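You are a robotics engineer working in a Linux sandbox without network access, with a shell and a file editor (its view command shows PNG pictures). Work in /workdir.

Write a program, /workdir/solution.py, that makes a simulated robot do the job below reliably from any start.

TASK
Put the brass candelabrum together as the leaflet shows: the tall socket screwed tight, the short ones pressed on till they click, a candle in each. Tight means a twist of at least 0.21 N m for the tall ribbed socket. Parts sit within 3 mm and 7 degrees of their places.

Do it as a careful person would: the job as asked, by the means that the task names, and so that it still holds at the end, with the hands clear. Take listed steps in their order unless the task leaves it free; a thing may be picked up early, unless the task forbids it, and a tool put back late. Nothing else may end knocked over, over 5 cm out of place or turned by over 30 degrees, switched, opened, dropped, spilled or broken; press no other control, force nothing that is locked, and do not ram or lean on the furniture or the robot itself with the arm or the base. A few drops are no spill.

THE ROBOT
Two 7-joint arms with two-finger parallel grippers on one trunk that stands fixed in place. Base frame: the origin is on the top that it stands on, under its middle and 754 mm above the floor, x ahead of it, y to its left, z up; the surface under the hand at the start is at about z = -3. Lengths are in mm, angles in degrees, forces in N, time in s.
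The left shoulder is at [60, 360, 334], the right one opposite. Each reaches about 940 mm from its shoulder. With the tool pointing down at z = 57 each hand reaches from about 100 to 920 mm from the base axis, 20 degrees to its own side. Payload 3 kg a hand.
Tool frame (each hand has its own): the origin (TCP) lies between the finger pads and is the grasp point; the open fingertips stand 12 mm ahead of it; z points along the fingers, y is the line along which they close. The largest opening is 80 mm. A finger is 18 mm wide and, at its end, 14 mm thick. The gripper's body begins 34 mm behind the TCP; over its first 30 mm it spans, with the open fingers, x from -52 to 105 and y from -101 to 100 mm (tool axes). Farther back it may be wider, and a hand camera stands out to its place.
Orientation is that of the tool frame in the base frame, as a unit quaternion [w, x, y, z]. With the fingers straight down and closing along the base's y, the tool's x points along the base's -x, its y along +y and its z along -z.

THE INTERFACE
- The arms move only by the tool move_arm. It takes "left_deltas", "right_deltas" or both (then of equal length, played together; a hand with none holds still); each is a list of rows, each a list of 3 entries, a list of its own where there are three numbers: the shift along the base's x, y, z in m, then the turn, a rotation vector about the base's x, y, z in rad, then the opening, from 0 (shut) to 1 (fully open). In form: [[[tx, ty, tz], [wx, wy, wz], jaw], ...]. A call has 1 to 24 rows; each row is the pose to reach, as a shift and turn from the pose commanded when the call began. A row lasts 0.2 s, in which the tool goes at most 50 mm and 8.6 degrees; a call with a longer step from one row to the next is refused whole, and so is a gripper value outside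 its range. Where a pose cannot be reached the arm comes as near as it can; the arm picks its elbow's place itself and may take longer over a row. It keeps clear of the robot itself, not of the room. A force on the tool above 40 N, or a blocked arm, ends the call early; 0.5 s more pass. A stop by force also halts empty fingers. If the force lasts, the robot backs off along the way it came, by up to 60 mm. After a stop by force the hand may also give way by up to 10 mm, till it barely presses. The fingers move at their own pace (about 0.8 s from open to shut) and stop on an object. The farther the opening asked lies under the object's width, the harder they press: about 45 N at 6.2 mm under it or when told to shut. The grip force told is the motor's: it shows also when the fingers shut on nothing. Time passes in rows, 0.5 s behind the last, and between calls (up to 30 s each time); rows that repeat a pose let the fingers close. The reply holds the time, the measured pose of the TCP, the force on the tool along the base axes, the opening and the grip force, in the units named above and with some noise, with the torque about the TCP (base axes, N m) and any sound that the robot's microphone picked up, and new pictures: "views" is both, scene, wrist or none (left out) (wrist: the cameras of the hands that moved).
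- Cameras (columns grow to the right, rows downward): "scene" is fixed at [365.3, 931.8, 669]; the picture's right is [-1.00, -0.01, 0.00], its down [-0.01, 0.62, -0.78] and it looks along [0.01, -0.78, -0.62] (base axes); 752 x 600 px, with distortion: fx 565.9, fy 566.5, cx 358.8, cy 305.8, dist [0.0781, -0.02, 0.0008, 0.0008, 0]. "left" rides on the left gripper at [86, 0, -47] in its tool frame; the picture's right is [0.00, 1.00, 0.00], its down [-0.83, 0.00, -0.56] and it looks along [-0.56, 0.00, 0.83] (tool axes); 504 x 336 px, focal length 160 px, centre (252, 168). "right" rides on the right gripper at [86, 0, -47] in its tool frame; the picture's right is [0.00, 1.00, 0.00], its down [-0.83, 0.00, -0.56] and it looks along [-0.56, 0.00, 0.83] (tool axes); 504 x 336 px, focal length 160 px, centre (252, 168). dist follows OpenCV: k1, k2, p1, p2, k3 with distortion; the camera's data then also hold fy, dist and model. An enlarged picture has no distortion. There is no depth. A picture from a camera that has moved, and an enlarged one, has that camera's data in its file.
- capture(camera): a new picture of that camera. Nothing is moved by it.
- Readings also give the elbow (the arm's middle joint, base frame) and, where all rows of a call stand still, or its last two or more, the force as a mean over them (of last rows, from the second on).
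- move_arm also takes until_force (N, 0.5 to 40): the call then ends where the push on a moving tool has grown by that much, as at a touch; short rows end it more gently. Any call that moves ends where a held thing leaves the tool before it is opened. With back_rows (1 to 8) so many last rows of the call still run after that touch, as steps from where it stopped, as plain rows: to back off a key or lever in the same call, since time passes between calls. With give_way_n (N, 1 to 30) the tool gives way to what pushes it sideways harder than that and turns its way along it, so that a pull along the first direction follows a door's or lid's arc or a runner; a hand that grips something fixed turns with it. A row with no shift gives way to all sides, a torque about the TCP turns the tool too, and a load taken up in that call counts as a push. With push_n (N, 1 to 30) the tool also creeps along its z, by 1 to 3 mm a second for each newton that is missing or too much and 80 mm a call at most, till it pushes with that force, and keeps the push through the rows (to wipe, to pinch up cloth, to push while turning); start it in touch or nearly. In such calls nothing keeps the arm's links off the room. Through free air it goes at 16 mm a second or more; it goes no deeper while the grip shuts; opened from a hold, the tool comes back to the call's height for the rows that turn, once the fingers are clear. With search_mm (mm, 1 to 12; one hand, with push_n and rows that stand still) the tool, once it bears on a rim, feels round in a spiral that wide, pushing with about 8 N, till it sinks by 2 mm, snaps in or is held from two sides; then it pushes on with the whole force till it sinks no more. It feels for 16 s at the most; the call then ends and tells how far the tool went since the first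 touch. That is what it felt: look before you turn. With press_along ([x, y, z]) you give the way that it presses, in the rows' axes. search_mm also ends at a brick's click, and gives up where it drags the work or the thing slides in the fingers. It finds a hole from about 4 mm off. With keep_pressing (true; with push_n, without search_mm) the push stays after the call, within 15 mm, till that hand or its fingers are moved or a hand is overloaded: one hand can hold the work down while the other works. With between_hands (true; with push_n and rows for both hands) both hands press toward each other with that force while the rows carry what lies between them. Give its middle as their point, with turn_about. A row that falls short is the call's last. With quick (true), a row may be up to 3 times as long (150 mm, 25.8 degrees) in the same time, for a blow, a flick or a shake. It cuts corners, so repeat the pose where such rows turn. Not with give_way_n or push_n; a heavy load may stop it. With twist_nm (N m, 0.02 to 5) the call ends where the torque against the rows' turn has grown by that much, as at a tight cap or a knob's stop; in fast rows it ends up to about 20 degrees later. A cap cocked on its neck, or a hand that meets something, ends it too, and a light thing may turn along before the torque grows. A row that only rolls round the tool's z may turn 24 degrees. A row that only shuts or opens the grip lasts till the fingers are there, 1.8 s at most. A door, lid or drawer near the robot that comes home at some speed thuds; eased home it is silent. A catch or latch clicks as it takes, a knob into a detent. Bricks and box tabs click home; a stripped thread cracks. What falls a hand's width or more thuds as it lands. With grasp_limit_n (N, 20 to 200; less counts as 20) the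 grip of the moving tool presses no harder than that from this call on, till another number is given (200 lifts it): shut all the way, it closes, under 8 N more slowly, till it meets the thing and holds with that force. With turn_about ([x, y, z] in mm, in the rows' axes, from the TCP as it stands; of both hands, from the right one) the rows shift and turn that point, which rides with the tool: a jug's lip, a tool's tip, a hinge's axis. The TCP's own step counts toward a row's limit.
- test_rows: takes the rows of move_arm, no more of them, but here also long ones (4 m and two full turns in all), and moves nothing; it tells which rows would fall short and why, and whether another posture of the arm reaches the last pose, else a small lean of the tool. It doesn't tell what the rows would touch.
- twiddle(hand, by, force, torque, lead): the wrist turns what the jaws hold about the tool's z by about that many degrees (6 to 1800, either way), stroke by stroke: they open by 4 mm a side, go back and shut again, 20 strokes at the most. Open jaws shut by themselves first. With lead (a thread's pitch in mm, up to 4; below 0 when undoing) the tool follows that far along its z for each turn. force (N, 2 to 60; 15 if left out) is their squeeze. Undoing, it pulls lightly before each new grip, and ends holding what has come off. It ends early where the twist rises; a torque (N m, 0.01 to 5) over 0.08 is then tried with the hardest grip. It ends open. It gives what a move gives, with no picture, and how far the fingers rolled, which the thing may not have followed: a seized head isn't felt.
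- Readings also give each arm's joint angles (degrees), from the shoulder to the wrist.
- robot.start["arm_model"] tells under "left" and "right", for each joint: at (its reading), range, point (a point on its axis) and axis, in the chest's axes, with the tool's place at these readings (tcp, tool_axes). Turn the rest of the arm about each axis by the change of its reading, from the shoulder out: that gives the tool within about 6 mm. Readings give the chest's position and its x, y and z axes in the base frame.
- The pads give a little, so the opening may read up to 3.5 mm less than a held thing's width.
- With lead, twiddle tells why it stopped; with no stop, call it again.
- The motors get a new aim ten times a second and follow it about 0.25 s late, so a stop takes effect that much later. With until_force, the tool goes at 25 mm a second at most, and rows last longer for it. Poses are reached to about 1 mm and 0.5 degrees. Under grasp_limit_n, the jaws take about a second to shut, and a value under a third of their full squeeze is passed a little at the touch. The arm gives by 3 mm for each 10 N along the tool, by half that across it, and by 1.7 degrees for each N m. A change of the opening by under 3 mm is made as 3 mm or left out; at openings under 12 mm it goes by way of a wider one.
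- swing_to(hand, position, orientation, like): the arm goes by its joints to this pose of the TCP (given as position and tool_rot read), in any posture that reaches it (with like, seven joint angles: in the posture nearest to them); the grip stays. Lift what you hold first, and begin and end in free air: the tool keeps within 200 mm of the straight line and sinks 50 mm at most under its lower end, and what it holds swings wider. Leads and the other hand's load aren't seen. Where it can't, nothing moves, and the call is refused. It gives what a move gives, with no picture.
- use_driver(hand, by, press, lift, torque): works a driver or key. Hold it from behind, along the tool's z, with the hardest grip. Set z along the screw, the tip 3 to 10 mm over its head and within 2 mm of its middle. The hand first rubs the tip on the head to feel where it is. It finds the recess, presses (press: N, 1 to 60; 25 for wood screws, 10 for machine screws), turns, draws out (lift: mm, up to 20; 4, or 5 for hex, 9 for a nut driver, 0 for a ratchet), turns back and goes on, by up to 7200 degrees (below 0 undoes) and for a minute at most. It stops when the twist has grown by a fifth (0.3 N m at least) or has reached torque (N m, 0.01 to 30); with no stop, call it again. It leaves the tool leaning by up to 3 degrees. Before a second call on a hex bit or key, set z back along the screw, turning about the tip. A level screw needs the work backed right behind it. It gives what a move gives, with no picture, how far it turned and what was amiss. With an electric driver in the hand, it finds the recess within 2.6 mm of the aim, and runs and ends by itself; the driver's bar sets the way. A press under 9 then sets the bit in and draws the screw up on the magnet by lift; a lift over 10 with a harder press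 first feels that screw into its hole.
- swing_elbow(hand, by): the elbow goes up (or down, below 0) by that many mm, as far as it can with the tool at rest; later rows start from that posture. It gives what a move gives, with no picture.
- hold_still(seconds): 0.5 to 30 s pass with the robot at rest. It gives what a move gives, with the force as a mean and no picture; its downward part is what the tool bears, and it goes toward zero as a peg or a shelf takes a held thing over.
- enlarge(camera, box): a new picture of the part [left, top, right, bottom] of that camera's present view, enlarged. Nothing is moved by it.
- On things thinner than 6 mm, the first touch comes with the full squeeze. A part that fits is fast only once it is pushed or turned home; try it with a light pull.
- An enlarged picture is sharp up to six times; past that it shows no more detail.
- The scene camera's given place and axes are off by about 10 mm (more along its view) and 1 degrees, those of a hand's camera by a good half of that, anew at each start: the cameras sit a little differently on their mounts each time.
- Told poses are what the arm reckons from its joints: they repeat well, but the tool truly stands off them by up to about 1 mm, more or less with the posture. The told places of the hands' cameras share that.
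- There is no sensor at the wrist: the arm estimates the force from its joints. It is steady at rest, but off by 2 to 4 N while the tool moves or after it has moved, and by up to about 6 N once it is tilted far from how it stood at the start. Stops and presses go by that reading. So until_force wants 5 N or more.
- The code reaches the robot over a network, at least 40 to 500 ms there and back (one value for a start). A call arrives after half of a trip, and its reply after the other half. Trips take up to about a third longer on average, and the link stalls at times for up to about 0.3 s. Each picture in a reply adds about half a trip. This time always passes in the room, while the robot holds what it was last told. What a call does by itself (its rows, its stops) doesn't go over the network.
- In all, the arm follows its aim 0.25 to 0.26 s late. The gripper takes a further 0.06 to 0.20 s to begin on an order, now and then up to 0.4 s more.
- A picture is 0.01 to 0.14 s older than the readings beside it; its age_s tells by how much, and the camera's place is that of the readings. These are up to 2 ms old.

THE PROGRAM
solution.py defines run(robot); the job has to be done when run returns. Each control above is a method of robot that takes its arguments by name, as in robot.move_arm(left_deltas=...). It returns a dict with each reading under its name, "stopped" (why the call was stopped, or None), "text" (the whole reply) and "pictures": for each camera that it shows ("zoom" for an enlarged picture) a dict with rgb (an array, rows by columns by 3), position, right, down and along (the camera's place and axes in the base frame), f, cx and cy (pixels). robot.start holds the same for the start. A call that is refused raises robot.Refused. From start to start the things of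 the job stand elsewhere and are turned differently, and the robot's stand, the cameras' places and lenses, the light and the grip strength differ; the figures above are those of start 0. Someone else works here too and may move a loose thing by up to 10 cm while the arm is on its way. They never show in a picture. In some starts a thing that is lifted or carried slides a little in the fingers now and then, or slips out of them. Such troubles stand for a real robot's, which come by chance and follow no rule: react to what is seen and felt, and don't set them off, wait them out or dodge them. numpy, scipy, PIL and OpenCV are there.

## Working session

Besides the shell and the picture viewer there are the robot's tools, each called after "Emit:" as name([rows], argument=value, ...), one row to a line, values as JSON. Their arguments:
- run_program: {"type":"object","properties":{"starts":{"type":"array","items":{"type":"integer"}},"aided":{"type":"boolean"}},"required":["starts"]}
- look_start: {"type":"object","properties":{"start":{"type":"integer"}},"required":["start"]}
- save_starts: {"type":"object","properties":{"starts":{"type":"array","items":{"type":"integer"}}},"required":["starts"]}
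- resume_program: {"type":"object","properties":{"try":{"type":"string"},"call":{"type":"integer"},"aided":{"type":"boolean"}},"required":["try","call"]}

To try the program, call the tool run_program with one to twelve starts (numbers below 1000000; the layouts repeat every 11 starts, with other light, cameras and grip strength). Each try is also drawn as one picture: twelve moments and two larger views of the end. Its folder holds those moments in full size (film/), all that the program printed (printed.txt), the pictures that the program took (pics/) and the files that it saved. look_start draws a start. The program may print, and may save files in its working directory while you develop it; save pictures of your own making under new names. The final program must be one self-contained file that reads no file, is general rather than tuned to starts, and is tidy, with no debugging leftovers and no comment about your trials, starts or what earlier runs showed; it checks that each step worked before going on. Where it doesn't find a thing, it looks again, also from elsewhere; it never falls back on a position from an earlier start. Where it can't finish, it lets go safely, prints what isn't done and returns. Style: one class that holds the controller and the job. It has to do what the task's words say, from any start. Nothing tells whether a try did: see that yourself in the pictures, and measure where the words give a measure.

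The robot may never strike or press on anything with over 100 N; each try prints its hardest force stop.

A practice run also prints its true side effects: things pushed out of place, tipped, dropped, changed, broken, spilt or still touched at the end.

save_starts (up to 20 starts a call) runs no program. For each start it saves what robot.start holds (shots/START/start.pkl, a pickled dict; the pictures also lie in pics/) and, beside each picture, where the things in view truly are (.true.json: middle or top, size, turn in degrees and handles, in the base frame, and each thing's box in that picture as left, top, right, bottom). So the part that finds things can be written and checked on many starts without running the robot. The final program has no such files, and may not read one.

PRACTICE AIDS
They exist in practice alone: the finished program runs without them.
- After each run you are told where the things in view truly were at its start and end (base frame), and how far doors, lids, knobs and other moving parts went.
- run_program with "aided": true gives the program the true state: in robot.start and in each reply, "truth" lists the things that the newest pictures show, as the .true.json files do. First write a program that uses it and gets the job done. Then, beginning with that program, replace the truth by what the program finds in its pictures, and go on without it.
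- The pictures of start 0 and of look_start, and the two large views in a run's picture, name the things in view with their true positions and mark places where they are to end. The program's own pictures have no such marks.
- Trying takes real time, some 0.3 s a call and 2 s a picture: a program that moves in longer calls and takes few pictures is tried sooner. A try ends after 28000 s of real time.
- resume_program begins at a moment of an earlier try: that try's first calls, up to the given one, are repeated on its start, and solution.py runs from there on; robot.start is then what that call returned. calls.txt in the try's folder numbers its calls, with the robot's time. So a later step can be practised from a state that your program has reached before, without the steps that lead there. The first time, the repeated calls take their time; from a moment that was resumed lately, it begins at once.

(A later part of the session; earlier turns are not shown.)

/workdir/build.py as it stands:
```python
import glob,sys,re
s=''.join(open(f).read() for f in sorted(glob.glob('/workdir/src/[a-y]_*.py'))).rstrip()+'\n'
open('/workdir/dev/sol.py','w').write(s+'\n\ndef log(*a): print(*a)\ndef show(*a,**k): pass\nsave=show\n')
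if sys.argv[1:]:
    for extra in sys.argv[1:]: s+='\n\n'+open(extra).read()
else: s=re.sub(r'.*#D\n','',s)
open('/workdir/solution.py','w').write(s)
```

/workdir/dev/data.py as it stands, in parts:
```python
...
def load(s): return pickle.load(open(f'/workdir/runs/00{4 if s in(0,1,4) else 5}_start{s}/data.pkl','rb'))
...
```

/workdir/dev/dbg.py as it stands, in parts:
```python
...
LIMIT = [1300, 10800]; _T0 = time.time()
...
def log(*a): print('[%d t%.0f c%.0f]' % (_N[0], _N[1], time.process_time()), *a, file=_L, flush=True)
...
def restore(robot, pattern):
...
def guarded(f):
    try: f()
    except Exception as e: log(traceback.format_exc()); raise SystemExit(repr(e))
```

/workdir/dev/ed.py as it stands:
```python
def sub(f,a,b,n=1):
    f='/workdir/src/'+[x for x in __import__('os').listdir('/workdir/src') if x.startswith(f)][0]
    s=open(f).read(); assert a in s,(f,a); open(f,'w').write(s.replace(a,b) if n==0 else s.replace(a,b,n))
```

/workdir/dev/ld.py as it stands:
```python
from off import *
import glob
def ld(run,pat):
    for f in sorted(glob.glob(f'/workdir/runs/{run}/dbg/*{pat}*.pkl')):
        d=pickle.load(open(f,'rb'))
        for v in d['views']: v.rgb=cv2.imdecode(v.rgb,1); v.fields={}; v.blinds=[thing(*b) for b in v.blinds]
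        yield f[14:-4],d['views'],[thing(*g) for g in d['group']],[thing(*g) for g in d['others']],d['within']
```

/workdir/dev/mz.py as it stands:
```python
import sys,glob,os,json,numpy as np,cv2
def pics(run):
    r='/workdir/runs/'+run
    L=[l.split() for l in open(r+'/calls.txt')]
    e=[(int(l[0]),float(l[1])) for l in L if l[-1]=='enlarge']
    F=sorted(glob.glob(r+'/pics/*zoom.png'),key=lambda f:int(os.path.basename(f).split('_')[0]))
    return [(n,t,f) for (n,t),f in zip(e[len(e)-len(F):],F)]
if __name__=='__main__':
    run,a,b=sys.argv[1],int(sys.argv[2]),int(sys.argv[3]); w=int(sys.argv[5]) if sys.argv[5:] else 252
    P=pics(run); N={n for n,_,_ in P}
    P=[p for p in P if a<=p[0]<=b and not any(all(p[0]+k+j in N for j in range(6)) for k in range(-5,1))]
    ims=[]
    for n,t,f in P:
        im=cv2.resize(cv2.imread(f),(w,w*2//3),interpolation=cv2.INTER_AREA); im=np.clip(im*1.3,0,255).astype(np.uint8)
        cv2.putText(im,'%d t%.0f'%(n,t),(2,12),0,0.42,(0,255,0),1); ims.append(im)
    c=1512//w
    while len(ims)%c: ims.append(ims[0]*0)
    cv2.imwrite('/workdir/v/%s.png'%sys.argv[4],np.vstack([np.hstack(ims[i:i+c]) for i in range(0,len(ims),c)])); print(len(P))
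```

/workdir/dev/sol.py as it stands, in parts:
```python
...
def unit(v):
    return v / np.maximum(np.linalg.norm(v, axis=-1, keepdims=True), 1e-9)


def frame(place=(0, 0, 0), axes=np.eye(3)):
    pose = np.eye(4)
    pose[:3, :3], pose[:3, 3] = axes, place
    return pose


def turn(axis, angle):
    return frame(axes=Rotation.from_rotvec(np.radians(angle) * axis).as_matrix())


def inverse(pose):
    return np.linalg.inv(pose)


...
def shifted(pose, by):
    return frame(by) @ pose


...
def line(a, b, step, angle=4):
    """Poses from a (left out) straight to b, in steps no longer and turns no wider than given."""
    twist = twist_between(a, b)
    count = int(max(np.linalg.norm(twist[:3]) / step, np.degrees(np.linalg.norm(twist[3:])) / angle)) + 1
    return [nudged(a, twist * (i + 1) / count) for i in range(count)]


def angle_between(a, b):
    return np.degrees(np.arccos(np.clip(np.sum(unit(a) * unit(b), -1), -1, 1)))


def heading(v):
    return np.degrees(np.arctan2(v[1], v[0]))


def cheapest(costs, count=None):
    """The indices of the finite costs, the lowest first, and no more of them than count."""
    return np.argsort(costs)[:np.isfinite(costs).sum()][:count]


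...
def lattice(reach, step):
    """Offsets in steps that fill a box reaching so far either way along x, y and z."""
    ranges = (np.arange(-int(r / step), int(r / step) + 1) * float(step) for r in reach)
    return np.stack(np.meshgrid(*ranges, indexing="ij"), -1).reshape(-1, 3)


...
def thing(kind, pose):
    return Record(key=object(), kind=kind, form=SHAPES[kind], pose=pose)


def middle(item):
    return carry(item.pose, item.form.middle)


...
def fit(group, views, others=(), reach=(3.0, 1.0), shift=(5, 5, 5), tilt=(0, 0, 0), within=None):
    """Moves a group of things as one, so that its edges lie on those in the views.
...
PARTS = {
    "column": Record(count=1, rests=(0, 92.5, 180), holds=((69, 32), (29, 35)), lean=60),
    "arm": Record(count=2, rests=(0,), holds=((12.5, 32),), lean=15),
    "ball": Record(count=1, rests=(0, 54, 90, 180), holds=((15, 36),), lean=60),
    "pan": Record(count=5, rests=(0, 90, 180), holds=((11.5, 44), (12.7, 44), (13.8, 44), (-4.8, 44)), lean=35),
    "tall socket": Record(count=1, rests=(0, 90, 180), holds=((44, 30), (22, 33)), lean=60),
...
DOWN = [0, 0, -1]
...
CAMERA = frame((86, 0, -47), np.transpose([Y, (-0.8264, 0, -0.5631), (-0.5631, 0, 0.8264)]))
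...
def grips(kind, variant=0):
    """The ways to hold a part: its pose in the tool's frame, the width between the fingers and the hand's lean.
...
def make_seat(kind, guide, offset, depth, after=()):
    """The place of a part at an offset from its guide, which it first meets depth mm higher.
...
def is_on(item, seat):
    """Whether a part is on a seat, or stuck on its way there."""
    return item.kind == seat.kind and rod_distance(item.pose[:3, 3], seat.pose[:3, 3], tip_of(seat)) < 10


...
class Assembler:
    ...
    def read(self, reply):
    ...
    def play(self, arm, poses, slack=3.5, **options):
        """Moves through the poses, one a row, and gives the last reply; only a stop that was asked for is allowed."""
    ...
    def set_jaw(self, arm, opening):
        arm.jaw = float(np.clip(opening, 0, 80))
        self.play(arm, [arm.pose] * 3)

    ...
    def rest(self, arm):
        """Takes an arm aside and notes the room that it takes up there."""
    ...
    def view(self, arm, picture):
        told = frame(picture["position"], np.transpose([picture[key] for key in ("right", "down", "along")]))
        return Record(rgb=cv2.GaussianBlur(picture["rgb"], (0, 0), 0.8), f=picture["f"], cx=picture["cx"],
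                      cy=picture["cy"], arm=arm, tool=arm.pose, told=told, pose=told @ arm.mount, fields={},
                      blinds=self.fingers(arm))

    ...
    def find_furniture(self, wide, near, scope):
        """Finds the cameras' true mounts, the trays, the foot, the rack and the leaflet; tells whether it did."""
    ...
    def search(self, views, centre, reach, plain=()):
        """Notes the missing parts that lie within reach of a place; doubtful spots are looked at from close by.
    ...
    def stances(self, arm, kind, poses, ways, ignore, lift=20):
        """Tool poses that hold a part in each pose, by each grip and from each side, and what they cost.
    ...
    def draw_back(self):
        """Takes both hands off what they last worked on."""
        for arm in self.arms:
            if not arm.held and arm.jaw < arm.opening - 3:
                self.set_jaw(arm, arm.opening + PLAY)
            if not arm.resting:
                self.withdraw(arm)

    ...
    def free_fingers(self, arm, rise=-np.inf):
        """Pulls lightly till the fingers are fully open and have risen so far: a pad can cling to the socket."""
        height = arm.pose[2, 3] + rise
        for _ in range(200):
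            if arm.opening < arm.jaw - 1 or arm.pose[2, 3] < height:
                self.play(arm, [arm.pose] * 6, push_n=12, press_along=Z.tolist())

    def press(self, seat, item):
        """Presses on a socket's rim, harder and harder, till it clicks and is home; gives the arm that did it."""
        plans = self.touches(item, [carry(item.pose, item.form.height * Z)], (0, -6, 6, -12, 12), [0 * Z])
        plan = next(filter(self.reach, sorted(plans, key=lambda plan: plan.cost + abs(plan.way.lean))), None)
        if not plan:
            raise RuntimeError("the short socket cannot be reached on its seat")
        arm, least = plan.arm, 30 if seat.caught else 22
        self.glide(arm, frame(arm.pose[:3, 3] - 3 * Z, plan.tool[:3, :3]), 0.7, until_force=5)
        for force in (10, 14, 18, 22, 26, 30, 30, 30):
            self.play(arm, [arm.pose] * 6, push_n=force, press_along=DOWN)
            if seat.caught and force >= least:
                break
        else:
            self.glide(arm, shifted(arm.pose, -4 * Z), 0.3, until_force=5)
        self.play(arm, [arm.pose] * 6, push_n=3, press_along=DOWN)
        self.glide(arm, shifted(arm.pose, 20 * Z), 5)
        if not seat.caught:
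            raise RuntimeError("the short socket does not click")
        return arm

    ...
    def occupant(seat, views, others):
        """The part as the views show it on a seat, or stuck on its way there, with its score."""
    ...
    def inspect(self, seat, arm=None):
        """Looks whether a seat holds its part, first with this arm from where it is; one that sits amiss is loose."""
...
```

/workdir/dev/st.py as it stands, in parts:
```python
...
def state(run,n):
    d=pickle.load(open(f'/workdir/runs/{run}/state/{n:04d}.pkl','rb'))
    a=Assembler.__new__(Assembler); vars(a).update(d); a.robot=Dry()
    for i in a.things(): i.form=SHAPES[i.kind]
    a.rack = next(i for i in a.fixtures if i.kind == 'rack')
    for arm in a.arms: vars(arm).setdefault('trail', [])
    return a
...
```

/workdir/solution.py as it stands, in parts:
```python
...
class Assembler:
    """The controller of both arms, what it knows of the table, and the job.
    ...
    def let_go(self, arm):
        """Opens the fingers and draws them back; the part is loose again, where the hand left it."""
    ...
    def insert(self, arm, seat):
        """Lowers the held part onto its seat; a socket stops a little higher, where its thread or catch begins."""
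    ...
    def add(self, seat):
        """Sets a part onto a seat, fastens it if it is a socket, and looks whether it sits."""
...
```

View /workdir/v/a.png

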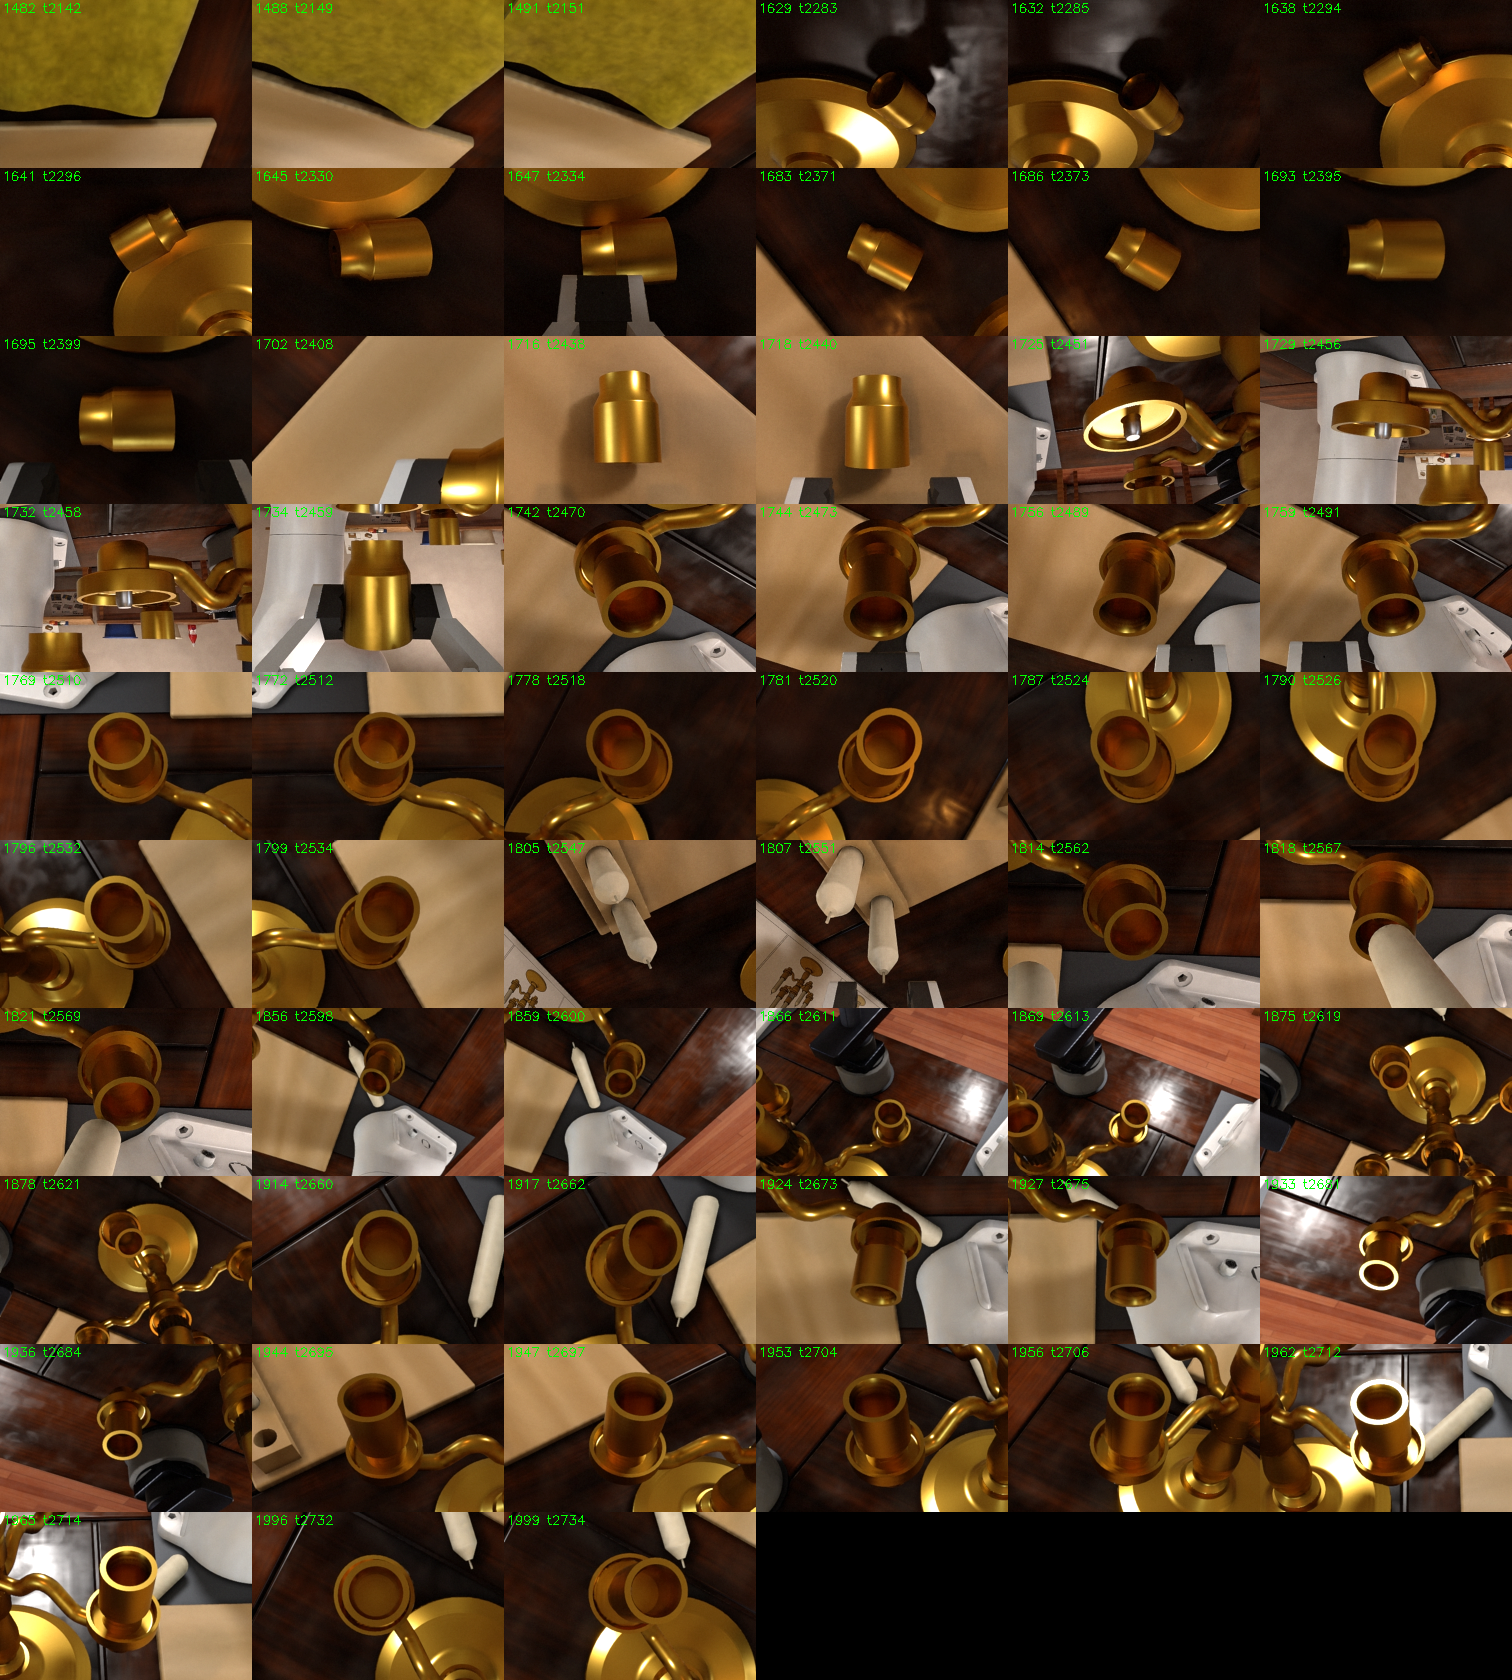

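```bash
cd /workdir && python3 dev/mz.py 069_start94 1990 2330 a; awk '$1>=1818 && $1<=1830' runs/069_start94/calls.txt | tr '\n' ';'
```

```text
39
1818 2566.6 s enlarge;1819 2566.7 s test_rows;1820 2568.9 s move_arm;1821 2568.9 s enlarge;1822 2570.2 s move_arm;1823 2571.3 s move_arm;1824 2572.1 s test_rows;1825 2577.5 s move_arm;1826 2580.1 s move_arm;1827 2580.2 s test_rows;1828 2585.6 s move_arm;1829 2585.6 s enlarge;1830 2585.7 s enlarge;
```

View /workdir/v/a.png

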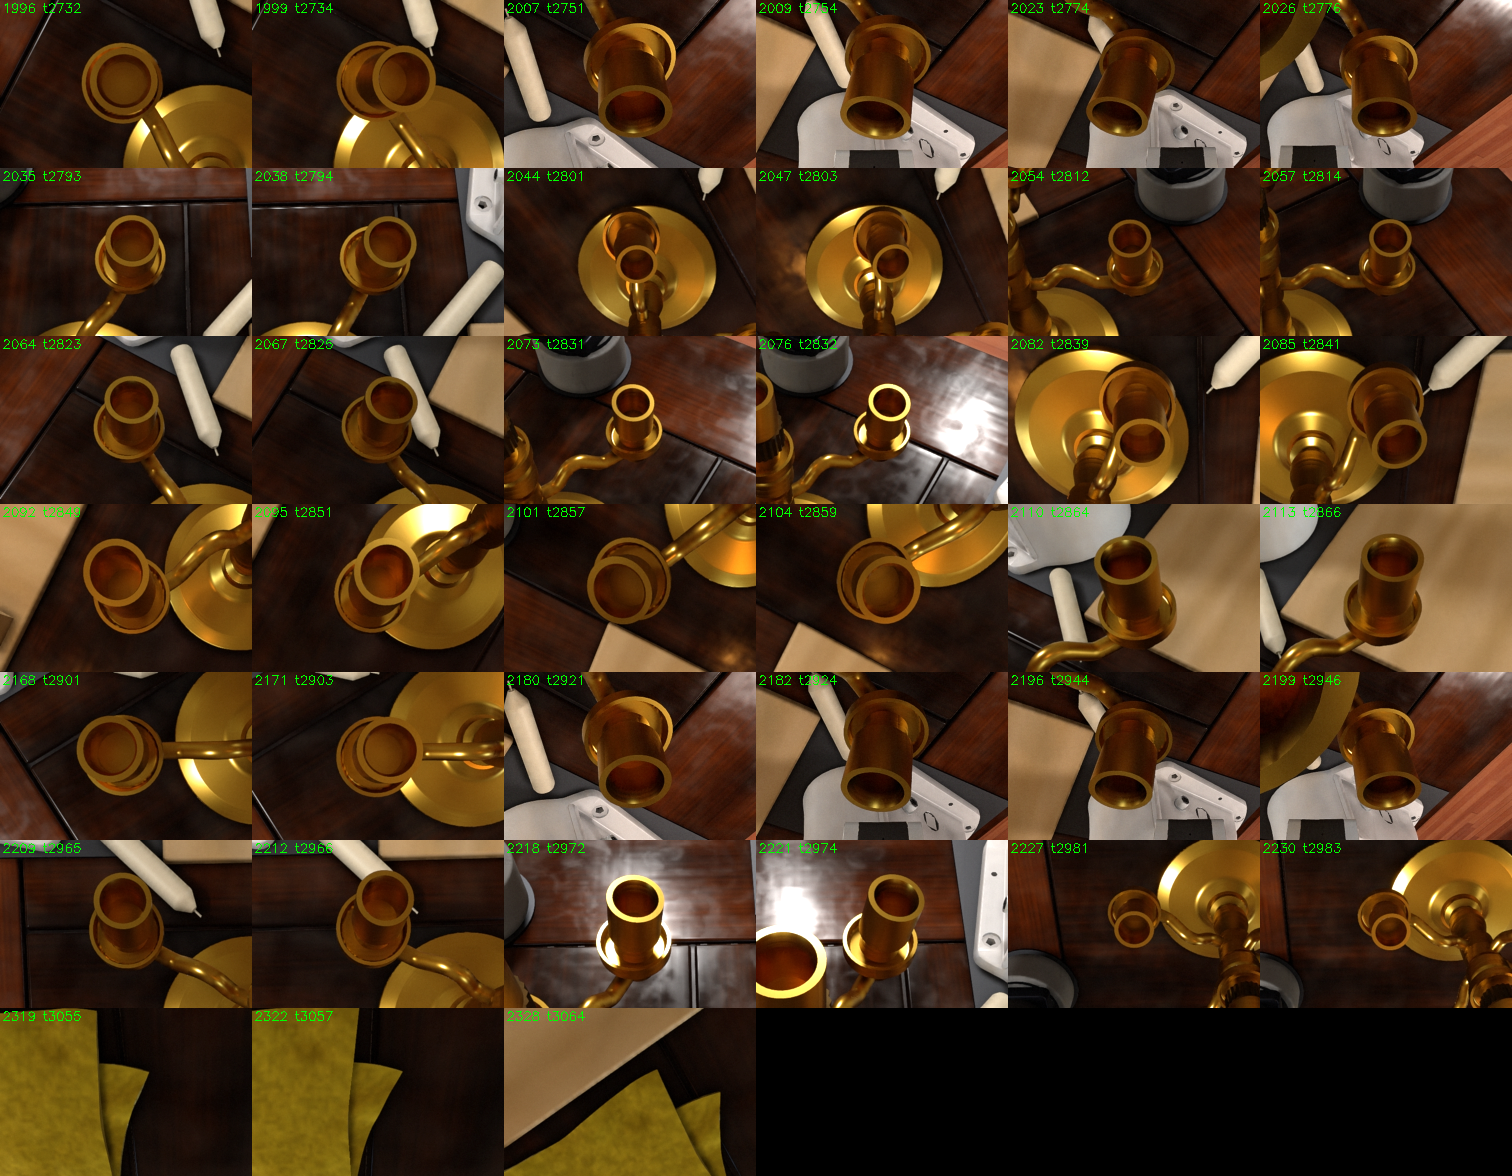

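```bash
cd /workdir/dev && cat > u6.py <<'E'
from st import *
import mz, sys
run='069_start94'
P={n:f for n,t,f in mz.pics(run)}
a=state('067_start83',int(sorted(glob.glob('/workdir/runs/067_start83/state/*.pkl'))[0][-8:-4]))
rd=lambda k: np.array(Image.open(P[k]).convert('RGB'))
def gv(n,arm,pano=False,opening=40):
    d=json.load(open(P[n][:-4]+'.json')); d['rgb']=np.vstack([np.hstack([rd(n+3*j+i) for i in range(3)]) for j in range(2)]) if pano else rd(n)
    arm.pose=frame(d['position'],np.transpose([d[k] for k in ('right','down','along')]))@inverse(CAMERA); arm.opening=opening
    return a.view(arm,d)
N=sorted(P); L,R=a.arms
for arm in a.arms: arm.mount=np.eye(4)
wide=[gv(N[i],R,True) for i in (0,6,12)]+[gv(N[i],L,True) for i in (19,25,31)]
near=[gv(N[18],R),gv(N[37],L)]
a.find_furniture(wide,near,1); print(a.foot.pose[:3,3],[m.mount[:3,3] for m in a.arms])
br=thing('arm',frame(a.foot.pose[:3,3]+100*Z)@turn(Z,152)); pan=thing('pan',br.pose@frame((100,0,16)))
seat=make_seat('short socket',br,frame((100,0,19)),10.5)
np.set_printoptions(precision=2,suppress=True)
if __name__=='__main__':
  for n in (1769,1914,1924,1933,1996,2023,2035,2044,2054,2064,2073,2082,2168,2196,2209,2218,2227):
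    for arm in a.arms:
        v=[gv(n,arm,opening=0),gv(n+3,arm,opening=0)]
        print(n,arm.name,end=' '); a.occupant(seat,v,[br,pan])
    # where the looks were aimed
    A=np.zeros((3,3));b=np.zeros(3)
    for w in v:
        d=unit(w.told[:3,:3]@np.array(((252-w.cx)/w.f,(168-w.cy)/w.f,1))); M=np.eye(3)-np.outer(d,d); A+=M; b+=M@w.told[:3,3]
    print('   aimed',np.linalg.solve(A,b)-middle(seat))
E
timeout 550 python3 u6.py
```

```text
coarse mount [-1.36 -4.55 -9.67]
coarse mount [ 0.05 -0.05 10.39]
coarse [(np.float64(0.7059593476721159), array([292.01, 389.71,  -3.85]), np.float64(0.7697430285644368)), (np.float64(0.6961576673584795), array([ 299.36, -179.23,   -3.46]), np.float64(0.693056545540102)), (np.float64(0.4889680788625423), array([230.47, 118.96,  -2.95]), np.float64(-27.256831419587133))]
furniture [array([0.85]), array([0.83]), array([0.68]), array([0.56]), array([0.9])]
[230.56 118.96  -2.83] [array([ 0.96,  0.9 , 11.34]), array([-1.74, -4.13, -9.92])]
1769 left check short socket 0.79 [-0.74  0.33 -0.2   0.35 -0.25  0.  ]
1769 right check short socket 0.38 [-2.91  1.07 14.4   0.05  0.32  0.  ]
   aimed [-2.42 -4.18  9.69]
1914 left check short socket 0.37 [ 0.58  1.1   2.52 -4.66 -0.86  0.01]
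1914 right check short socket 0.36 [-4.93  1.72  7.53  5.02  3.94 -0.03]
   aimed [-2.37 -2.05 10.11]
1924 left check short socket 0.80 [ -0.84   0.36   0.96 -10.56   5.36   0.13]
1924 right check short socket 0.41 [ 1.43 -7.57  0.93 -9.74  2.78  0.04]
   aimed [ 1.65 -9.25  7.62]
1933 left check short socket 0.72 [ -0.79  -0.42   2.29 -10.24   5.58   0.2 ]
1933 right check short socket 0.20 [-2.25  0.78  4.2   3.19 -3.51  0.04]
   aimed [ 8.67  7.07 10.05]
1996 left check short socket 0.41 [-0.77  1.08 -0.01 -3.14  4.21  0.03]
1996 right check short socket 0.30 [-0.7   1.02  8.6  -4.46 -0.88 -0.05]
   aimed [-1.79 -0.42 -8.25]
2023 left check short socket 0.29 [-2.64 -0.02 10.76  0.91 -0.42  0.  ]
2023 right check short socket 0.83 [-2.19  0.07  2.27 -7.68  3.8   0.07]
   aimed [-8.78  7.06 -3.73]
2035 left check short socket 0.38 [-0.65  1.88  1.63  0.32  1.43  0.  ]
2035 right check short socket 0.42 [ 1.89 -0.65  8.01 -1.96 -4.04  0.04]
   aimed [ 6.22 -2.04 15.44]
2044 left check short socket 0.35 [0.63 1.81 1.24 0.09 0.58 0.  ]
2044 right check short socket 0.26 [ 1.73 -2.77 -0.33 -1.74 -0.69  0.01]
   aimed [-7.6  -0.88  7.3 ]
2054 left check short socket 0.82 [-1.27 -1.35  1.24 -7.61  4.15  0.01]
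2054 right check short socket 0.38 [-0.27 -3.89 14.23 -1.26  2.85 -0.05]
   aimed [-1.21 -8.73 -2.49]
2064 left check short socket 0.39 [ 1.31 -1.05 10.11 -1.25  1.21 -0.  ]
2064 right check short socket 0.33 [ 0.42 -1.61  6.5   1.55  0.86 -0.01]
   aimed [-0.87 -4.89  7.75]
2073 left check short socket 0.77 [-1.56 -0.93  1.19 -7.6   4.23  0.23]
2073 right check short socket 0.40 [ 0.67 -4.05 16.62 -3.4   0.74 -0.01]
   aimed [ 8.15 -0.29 11.73]
2082 left check short socket 0.81 [-0.49 -0.46  1.44 -7.56  3.96  0.13]
2082 right check short socket 0.21 [-1.91  1.31 -1.19  1.11 -0.07  0.  ]
   aimed [-8.75 -3.87  7.67]
2168 left check short socket 0.44 [-0.24  1.88  0.25 -0.54  1.47 -0.01]
2168 right check short socket 0.32 [ 0.2  -0.81  2.22 -4.79  2.01 -0.02]
   aimed [-1.28  1.17 -7.59]
2196 left check short socket 0.28 [-0.91  0.46  8.14 -0.17  0.42 -0.  ]
2196 right check short socket 0.83 [-1.95  0.24  1.99 -7.92  2.75 -0.12]
   aimed [-9.31  7.8  -4.8 ]
2209 left check short socket 0.37 [ 0.59  2.73  0.53 -0.79 -0.79 -0.  ]
2209 right check short socket 0.35 [-3.3   2.38  2.85  0.11  3.41 -0.01]
   aimed [-2.89  0.6   8.21]
2218 left check short socket 0.38 [-0.52  2.03  1.   -0.13  1.07  0.  ]
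2218 right check short socket 0.35 [ 0.32 -1.52 14.39 -2.3  -4.7   0.02]
   aimed [ 3.24 -3.19  9.59]
2227 left check short socket 0.76 [-0.51 -0.25  0.78 -7.99  2.57  0.04]
2227 right check short socket 0.22 [ 0.44  0.53 -0.81  1.87  0.39  0.  ]
   aimed [-2.66  4.04  8.73]
```

```bash
cd /workdir/dev && grep -n "===== candle" ../runs/067_start83/log.txt | head -1 && python3 - <<'E'
from ed import sub
sub('k_', '''    def press(self, seat, item):
''', '''    def straighten(self, seat, item):
        """Takes a socket that leans on its peg between the fingers, and stands it upright."""
        hinge, slant = unit(np.cross(item.pose[:3, 2], Z)), angle_between(item.pose[:3, 2], Z)
        ways = [way for way in grips(item.kind) if way.lean <= PARTS[item.kind].lean]
        plans = []
        for arm in self.arms:
            tools, cost = (part[0] for part in self.stances(arm, item.kind, [item.pose], ways, [item]))
            cost += 20 * np.abs(tools[..., :3, 1] @ hinge)  # about the fingers' closing line it would only swivel
            plans += [Record(cost=cost[w, s], arm=arm, item=item, tool=tools[w, s], way=ways[w],
                             goals=[item.pose],  #D
                             ) for w, s in zip(*np.unravel_index(cheapest(cost.ravel(), 12), cost.shape))]
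        plan = next(filter(self.reach, sorted(plans, key=lambda plan: plan.cost)), None)
        if plan:
            arm, pivot = plan.arm, item.pose[:3, 3]
            motion = frame(pivot) @ turn(hinge, slant) @ frame(-pivot)
            self.set_jaw(arm, 0)
            self.play(arm, line(arm.pose, motion @ arm.pose, 1, 1), push_n=5, press_along=DOWN)
            item.pose = motion @ item.pose
            self.set_jaw(arm, arm.opening + 10)
            self.free_fingers(arm, 20)

    def press(self, seat, item):
''')
E
cat > u7.py <<'E'
from u6 import *
import u6
n=int(re.search(r'\[(\d+) [^\n]*===== candle',open('/workdir/runs/067_start83/log.txt').read())[1])
b=state('067_start83',n)
d=a.foot.pose[:3,3]-b.foot.pose[:3,3]; print(n,d)
for i in b.built+b.loose+b.fixtures[5:]: i.pose=shifted(i.pose,d)
for x,y in zip(b.arms,a.arms): x.mount=y.mount; x.trail=[]
lo=[i for i in b.built if i.kind=='arm'][0]; print(heading(lo.pose[:3,0]))
lo.pose=frame(lo.pose[:3,3])@turn(Z,152 if abs(heading(lo.pose[:3,0]))>90 else -28)
for i in b.built:
    if getattr(i,'guide',None) is lo: i.pose=lo.pose@i.offset
b.tried=[]; b.searched=[]
print([(i.kind,middle(i).round()) for i in b.built if 'socket' in i.kind],[x.resting for x in b.arms])
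pickle.dump({k:v for k,v in vars(b).items() if k!='robot'},open('/workdir/dev/s94/1940.pkl','wb'))
E
mkdir -p s94; cd /workdir; python3 build.py dev/dbg.py; cd dev; python3 u7.py | tail -4; awk '$1>=1934 && $1<=1945' ../runs/069_start94/calls.txt | tr '\n' ';'
cat > t_x.py <<'E'
def run(robot):
    LIMIT[:] = time.process_time() + 300, time.time() - _T0 + 600
    a = restore(robot, '../dev/s94/1940')
    def go():
        for arm in a.arms: arm.jaw = 40.0; arm.resting = False; log(arm.name, arm.pose[:3, 3])
        a.rest(a.arms[1])
        seat = min((i for i in a.built if i.kind == 'short socket'), key=lambda i: i.pose[0, 3])
        for k in range(2):
            ok = a.inspect(seat); log('SITS', ok)
            there = [i for i in a.loose if is_on(i, seat)]
            if not there or angle_between(there[0].pose[:3, 2], Z) < 2: break
            a.seat = seat
            a.straighten(seat, there[0]); a.draw_back()
        a.inspect(seat); there = [i for i in a.loose if is_on(i, seat)]
        arm = a.press(seat, there[0]); seat.fast = True
        log('SITS', a.inspect(seat, arm))
    guarded(go)
E
python3 - <<'E'
from ed import sub
sub('k_', '''        for guess in guesses:
            guess.score = fit([guess], views, others, (4, 3, 2, 1), (2, 2, 1.5), (4, 4, 3))
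''', '''        hinges = unit(lattice((1, 1, 0), 1)) if seat.kind == "short socket" else ()
        guesses += [thing(seat.kind, shifted(seat.pose, 1.5 * Z) @ turn(hinge, 9)) for hinge in hinges]
        for guess in guesses:
            guess.score = fit([guess], views, others, (4, 3, 2, 1), (2, 2, 1.5), (4, 4, 3))
''')
E
cd /workdir; python3 build.py dev/dbg.py dev/t_x.py; cd dev; python3 u6.py | grep "check" | awk '$6>0.45'
```

```text
805:[921 t1521 c214] ===== candle
[230.56 118.96  -2.83] [array([ 0.96,  0.9 , 11.34]), array([-1.74, -4.13, -9.92])]
921 [0.51 0.28 5.68]
-29.150242432020004
[('tall socket', array([231., 119., 190.])), ('short socket', array([142., 166., 136.])), ('short socket', array([319.,  72., 136.])), ('short socket', array([184.,  31., 152.])), ('short socket', array([277., 207., 152.]))] [True, False]
1934 2681.5 s test_rows;1935 2683.4 s move_arm;1936 2683.5 s enlarge;1937 2684.8 s move_arm;1938 2686.5 s swing_elbow;1939 2686.7 s test_rows;1940 2692.0 s move_arm;1941 2693.4 s move_arm;1942 2693.5 s test_rows;1943 2694.7 s move_arm;1944 2694.7 s enlarge;1945 2694.8 s test_rows;1769 left check short socket 0.79 [-0.74  0.33 -0.2   0.35 -0.25  0.  ]
1914 left check short socket 0.85 [ -1.31  -0.56   1.71 -10.25   5.43  -0.03]
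1924 left check short socket 0.80 [ -0.84   0.52   0.81 -10.6    5.35   0.11]
1933 left check short socket 0.72 [ -0.66  -0.35   2.44 -10.28   5.6    0.  ]
1996 left check short socket 0.86 [ -0.95  -0.68   2.09 -10.29   5.07   0.  ]
2023 right check short socket 0.83 [-2.2   0.07  2.26 -7.69  3.8   0.  ]
2035 left check short socket 0.81 [-1.41 -0.26  1.32 -7.41  4.11 -0.06]
2044 left check short socket 0.73 [-0.48 -0.36  1.65 -7.38  3.97  0.05]
2054 left check short socket 0.82 [-1.27 -1.35  1.24 -7.61  4.15  0.01]
2064 left check short socket 0.82 [-1.02  0.31  1.4  -7.3   3.93 -0.  ]
2073 left check short socket 0.77 [-1.56 -0.93  1.19 -7.6   4.23  0.23]
2082 left check short socket 0.81 [-0.47 -0.47  1.38 -7.57  3.98  0.13]
2168 left check short socket 0.86 [-0.85  0.15  1.28 -7.42  3.88 -0.18]
2196 right check short socket 0.83 [-1.94  0.23  2.   -7.94  2.76  0.01]
2209 left check short socket 0.81 [-0.63  0.43  0.61 -7.6   2.7   0.01]
2218 left check short socket 0.85 [-1.42 -0.17  0.86 -7.65  3.    0.01]
2227 left check short socket 0.76 [-0.52 -0.18  0.94 -8.03  2.56 -0.08]
```

Emit:
resume_program(try="069_start94", call=1937, aided=true)

```text
start 94: the program ran to its end; ended at 2815 s after 95 calls; force stops 0; side effects: none; picture: runs/070_start94/film.png
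truly, at the start (base frame, mm): candelabrum foot middle [230.0, 119.0, 85.0], turned -118.0 degrees; tall column middle [125.0, 484.0, 32.0], turned 107.0 degrees; brass ball middle [261.0, 482.0, 22.0], turned -38.0 degrees; curved arm middle [397.0, 392.0, 22.0], turned -89.0 degrees; curved arm middle [335.0, 391.0, 22.0], turned -89.0 degrees; drip pan middle [267.0, 415.0, 12.0], turned -89.0 degrees; short candle middle [397.0, -74.0, 57.0], turned -89.0 degrees; drip pan middle [267.0, 340.0, 12.0], turned -89.0 degrees; short candle middle [398.0, -126.0, 57.0], turned -89.0 degrees; drip pan middle [197.0, 379.0, 12.0], turned -89.0 degrees; short candle middle [399.0, -178.0, 57.0], turned -89.0 degrees; drip pan middle [174.0, 292.0, 12.0], turned -154.0 degrees; short candle middle [399.0, -230.0, 57.0], turned -89.0 degrees; drip pan middle [207.0, -91.0, 12.0], turned -89.0 degrees; short candle middle [400.0, -282.0, 57.0], turned -89.0 degrees; tall ribbed socket middle [268.0, -110.0, 24.0], turned 121.0 degrees
truly, at the end (base frame, mm): candelabrum foot middle [230.0, 119.0, 85.0], turned -118.0 degrees; tall column middle [230.0, 119.0, 62.0], turned 35.0 degrees; brass ball middle [229.0, 119.0, 144.0], turned -142.0 degrees; curved arm middle [230.0, 119.0, 112.0], turned 152.0 degrees; curved arm middle [230.0, 119.0, 128.0], turned -118.0 degrees; short candle middle [147.0, 249.0, 8.0], turned 47.0 degrees; drip pan middle [230.0, 118.0, 164.0], turned -43.0 degrees; short candle middle [398.0, -126.0, 57.0], turned -89.0 degrees; drip pan middle [276.0, 208.0, 134.0], turned -128.0 degrees; short candle middle [399.0, -178.0, 57.0], turned -89.0 degrees; drip pan middle [318.0, 72.0, 118.0], turned -1.0 degrees; short candle middle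 [399.0, -230.0, 57.0], turned -89.0 degrees; drip pan middle [141.0, 166.0, 118.0], turned -177.0 degrees; short candle middle [400.0, -282.0, 57.0], turned -89.0 degrees; tall ribbed socket middle [230.0, 119.0, 190.0], turned -15.0 degrees; short socket middle [276.0, 207.0, 152.0], turned -46.0 degrees
```

```bash
cd /workdir && grep -v "  \. move_ar . [0-9]*  \[.* o [34][0-9]\.[0-9] 0\.[0-9]" runs/070_start94/log.txt | cut -c1-230
```

```text
[0 t0 c0] {'OPENBLAS_NUM_THREADS': '1', 'OMP_NUM_THREADS': '1'}
[0 t0 c2] restored /workdir/runs/../dev/s94/1940.pkl
[1940 t0 c2] left [321.3 269.5 374.2]
[1940 t0 c2] right [ 430.1 -659.3  419.5]
[1943 t2688 c2]   . swing_e l 0 {'by': 200} [321.2, 269.8, 374.4] F [1.9, 0.5, 0.4] T [-0.11, 0.16, 0.27] o 49.0 0.0 [  37  -48  -20  151   -3   84 -125] {'left hand out of reach, approached as far as the arm can': 'row 1'}
[1952 t2696 c3] check short socket 0.85 [ -1.1   -0.42   1.65 -10.16   5.37  -0.  ]
[1961 t2705 c3] check short socket 0.82 [ -1.24  -0.47   1.8  -10.23   5.27  -0.05]
[1970 t2712 c4] check short socket 0.81 [ -0.67  -0.82   1.89 -10.52   5.23   0.09]
[1970 t2712 c4] SITS False
[1970 t2712 c4] plan short socket right 2.6 [144.92 170.92 150.06] z [-0.32 -0.05 -0.95] x [-0.83  0.5   0.25] lean 15 to [141.17 165.49 117.82] [0.09 0.18 0.98]
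[1978 t2733 c5]   . move_ar r 6 {'until_force': 12} [155.5, 172.4, 179.7] F [1.6, -1.7, 1.1] T [-0.03, 0.11, 0.15] o 36.9 0.1 [ 50  16  26 123  14  50  96] 
[1979 t2733 c5] refit [ 1.3   0.05  1.04 -0.16  0.05  0.01]
[1981 t2736 c5]   . move_ar r 9 {'until_force': 8} [147.0, 170.7, 151.3] F [0.4, -0.4, 0.4] T [-0.11, 0.1, 0.26] o 36.9 0.0 [ 51  19  26 124  13  47  96] 
[1982 t2737 c5]   . move_ar r 3  [146.7, 170.2, 151.5] F [0.0, -2.0, 1.7] T [-0.2, 0.17, 0.28] o 29.6 39.8 [ 51  19  26 124  13  47  96] 
[1983 t2740 c5]   . move_ar r 12 {'push_n': 5, 'press_along': [0, 0, -1]} [143.7, 164.6, 151.7] F [1.8, -1.2, 4.6] T [-0.07, 0.15, 0.3] o 29.6 40.0 [ 50  14  28 134  16  31  92] 
[1985 t2744 c5]   . move_ar r 6 {'push_n': 12, 'press_along': [0.0, 0.0, 1.0]} [143.7, 164.8, 171.9] F [0.4, -0.2, -2.0] T [0.04, 0.16, 0.23] o 39.5 0.1 [ 50  11  28 133  17  34  92] 
[1998 t2764 c6] check short socket 0.85 [-1.91  0.25  0.65 -0.67  0.55  0.02]
[1998 t2764 c6] SITS False
[2007 t2771 c7] check short socket 0.84 [-1.34  0.33  0.92 -0.76  0.47  0.  ]
[2007 t2771 c7] plan short socket right 5.5 [141.25 166.77 169.09] z [-0.  0. -1.] x [ 0.26 -0.97 -0.  ] lean 0 to [140.93 166.23 117.09] [0.01 0.01 1.  ]
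[2012 t2785 c7]   . move_ar r 24  [448.6, 14.8, 296.7] F [0.0, -0.8, -1.4] T [-0.09, -0.07, 0.26] o 0.0 27.3 [ 33   0  11 124  -3  55 -18] 
[2013 t2787 c7]   . move_ar r 10  [188.6, 180.1, 234.5] F [0.3, -0.2, -0.5] T [-0.08, 0.06, 0.26] o 0.0 28.1 [ 49   9  28 124  -6  49 -24] 
[2015 t2790 c7]   . move_ar r 6 {'until_force': 12} [142.0, 166.8, 188.8] F [1.2, -0.7, 0.1] T [0.08, 0.14, 0.24] o 0.0 27.8 [ 56  10  26 130  -6  41 -19] 
[2016 t2790 c7] refit [-0.7   0.12  1.17 -0.07  0.09 -0.  ]
[2017 t2792 c7]   . move_ar r 1  [140.6, 167.0, 190.4] F [2.5, 0.7, -1.1] T [-0.22, 0.27, 0.15] o 0.0 28.0 [ 56  10  26 130  -6  41 -19] 
[2018 t2794 c7]   . move_ar r 6 {'until_force': 8} [140.3, 167.1, 170.5] F [0.4, 0.0, 1.8] T [-0.14, 0.0, 0.3] o 0.0 27.7 [ 56  12  25 130  -8  39 -18] {'stopped': 'stopped in row 6 (right hand): touch'}
[2019 t2794 c7]   . move_ar r 1  [141.1, 166.1, 171.7] F [-0.1, 0.4, -0.8] T [-0.12, 0.03, 0.35] o 0.0 27.5 [ 56  12  25 131  -8  39 -18] 
[2020 t2796 c7]   . move_ar r 5 {'until_force': 5} [141.0, 166.4, 170.5] F [-0.5, 0.3, -0.7] T [-0.13, 0.05, 0.26] o 0.0 27.5 [ 56  12  25 131  -8  38 -18] {'stopped': 'stopped in row 5 (right hand): touch'}
[2021 t2798 c7]   . move_ar r 6 {'push_n': 10, 'press_along': [0, 0, -1]} [140.8, 167.1, 170.0] F [-1.0, -2.0, 11.1] T [-0.18, 0.27, 0.22] o 0.0 27.4 [ 56  12  25 130  -8  38 -18] 
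[2022 t2800 c7]   . move_ar r 6 {'push_n': 14, 'press_along': [0, 0, -1]} [140.9, 168.5, 169.4] F [-2.6, -3.9, 14.1] T [-0.16, 0.16, 0.25] o 0.0 27.6 [ 56  13  25 130  -8  38 -18] 
[2023 t2802 c7]   . move_ar r 6 {'push_n': 18, 'press_along': [0, 0, -1]} [140.8, 167.1, 168.5] F [-2.2, -5.7, 18.2] T [-0.32, 0.24, 0.21] o 0.0 28.1 [ 56  13  25 130  -8  38 -18] 
[2024 t2803 c7]   . move_ar r 6 {'push_n': 22, 'press_along': [0, 0, -1]} [140.6, 167.1, 168.3] F [-1.9, -9.5, 23.3] T [-0.35, 0.19, 0.25] o 0.0 28.1 [ 56  13  25 130  -9  38 -18] 
[2025 t2805 c7]   . move_ar r 6 {'push_n': 26, 'press_along': [0, 0, -1]} [140.6, 167.1, 168.2] F [-2.1, -10.9, 27.5] T [-0.38, 0.17, 0.22] o 0.0 27.5 [ 56  13  25 130  -9  38 -18] 
[2026 t2807 c7]   . move_ar r 6 {'push_n': 30, 'press_along': [0, 0, -1]} [140.6, 167.1, 168.1] F [-3.7, -10.0, 31.7] T [-0.41, 0.18, 0.18] o 0.0 27.2 [ 56  13  25 130  -9  38 -18] 
[2027 t2809 c7]   . move_ar r 6 {'push_n': 3, 'press_along': [0, 0, -1]} [140.8, 166.9, 168.5] F [-1.1, -0.7, 2.6] T [-0.05, 0.1, 0.25] o 0.0 27.8 [ 56  13  25 130  -8  38 -18] 
[2028 t2810 c7]   . move_ar r 5  [141.2, 166.7, 186.9] F [-0.5, -0.5, -2.6] T [0.04, 0.01, 0.17] o 0.0 27.7 [ 55  10  26 130  -7  41 -19] 
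[2030 t2812 c7]   . move_ar r 3  [110.0, 158.2, 187.0] F [1.4, -1.0, -0.2] T [0.12, 0.11, 0.23] o 0.0 27.5 [ 57   9  28 133  -6  40 -16] 
[2033 t2814 c7]   . move_ar r 6  [172.0, 175.0, 186.7] F [-0.5, -0.8, -0.2] T [0.03, 0.09, 0.32] o 0.0 27.1 [ 53  13  25 127  -8  42 -22] 
[2035 t2815 c7]   . move_ar r 3  [141.9, 166.8, 186.9] F [1.5, -1.2, -0.3] T [0.04, 0.08, 0.31] o 0.0 27.7 [ 55  11  26 130  -7  41 -19] 
[2035 t2815 c8] check short socket 0.82 [-1.73  0.6   0.24 -0.74  0.01  0.  ]
[2035 t2815 c8] SITS True
```

```bash
cd /workdir/dev && python3 - <<'E'
from ed import sub
sub('k_', "def straighten(self, seat, item):", "def straighten(self, item):")
sub('k_', '''way=ways[w],
                             goals=[item.pose],  #D
                             ) for w, s in zip(''', '''way=ways[w])
                      for w, s in zip(''')
sub('k_', '''        plan = next(filter(self.reach, sorted(plans, key=lambda plan: plan.cost)), None)
        if plan:
            arm, pivot''', '''        for plan in plans: plan.goals = [item.pose]  #D
        plan = next(filter(self.reach, sorted(plans, key=lambda plan: plan.cost)), None)
        if plan:
            arm, pivot''')
sub('k_', '''            there = [self.let_go(arm)]
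''', '''            there = [self.let_go(arm)]
        elif seat.kind == "short socket" and angle_between(there[0].pose[:3, 2], Z) > 4:
            self.seat = seat
            self.straighten(there[0])
            self.draw_back()
''')
E
cd /workdir && python3 build.py && rm -rf src_v71 && cp -r src src_v71 && cp solution.py dev/final_v71.py && awk 'length>120{print "long: "FNR}' solution.py; grep -n "log(\|show(\|save(\|#D\|traceback\|sys\." solution.py; python3 -c "import solution" && diff dev/final_v69.py solution.py; cd dev && python3 - <<'E'
import sys; sys.path.insert(0,'/workdir')
import pickle, solution as S, numpy as np
d=pickle.load(open('s94/1940.pkl','rb')); a=S.Assembler.__new__(S.Assembler); vars(a).update(d)
seat=min((i for i in a.built if i.kind=='short socket'),key=lambda i:i.pose[0,3]); a.built.remove(seat); seat.fast=False
a.loose.append(S.thing(seat.kind,seat.pose@S.turn(S.X,10)))
calls=[]
for n in ('reach','set_jaw','play','free_fingers','draw_back','press','inspect'): setattr(a,n,lambda *x,n=n,**k: calls.append(n) or True)
a.add(seat); print(calls, a.loose[-1].pose[:3,2].round(3))
E
```

```text
1570a1571,1590
>     def straighten(self, item):
>         """Takes a socket that leans on its peg between the fingers, and stands it upright."""
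>         hinge, slant = unit(np.cross(item.pose[:3, 2], Z)), angle_between(item.pose[:3, 2], Z)
>         ways = [way for way in grips(item.kind) if way.lean <= PARTS[item.kind].lean]
>         plans = []
>         for arm in self.arms:
>             tools, cost = (part[0] for part in self.stances(arm, item.kind, [item.pose], ways, [item]))
>             cost += 20 * np.abs(tools[..., :3, 1] @ hinge)  # about the fingers' closing line it would only swivel
>             plans += [Record(cost=cost[w, s], arm=arm, item=item, tool=tools[w, s], way=ways[w])
>                       for w, s in zip(*np.unravel_index(cheapest(cost.ravel(), 12), cost.shape))]
>         plan = next(filter(self.reach, sorted(plans, key=lambda plan: plan.cost)), None)
>         if plan:
>             arm, pivot = plan.arm, item.pose[:3, 3]
>             motion = frame(pivot) @ turn(hinge, slant) @ frame(-pivot)
>             self.set_jaw(arm, 0)
>             self.play(arm, line(arm.pose, motion @ arm.pose, 1, 1), push_n=5, press_along=DOWN)
>             item.pose = motion @ item.pose
>             self.set_jaw(arm, arm.opening + 10)
>             self.free_fingers(arm, 20)
> 
1596a1617,1618
>         hinges = unit(lattice((1, 1, 0), 1)) if seat.kind == "short socket" else ()
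>         guesses += [thing(seat.kind, shifted(seat.pose, 1.5 * Z) @ turn(hinge, 9)) for hinge in hinges]
1635a1658,1661
>         elif seat.kind == "short socket" and angle_between(there[0].pose[:3, 2], Z) > 4:
>             self.seat = seat
>             self.straighten(there[0])
>             self.draw_back()
['inspect', 'reach', 'set_jaw', 'play', 'set_jaw', 'free_fingers', 'draw_back', 'press', 'inspect'] [-0. -0.  1.]
```

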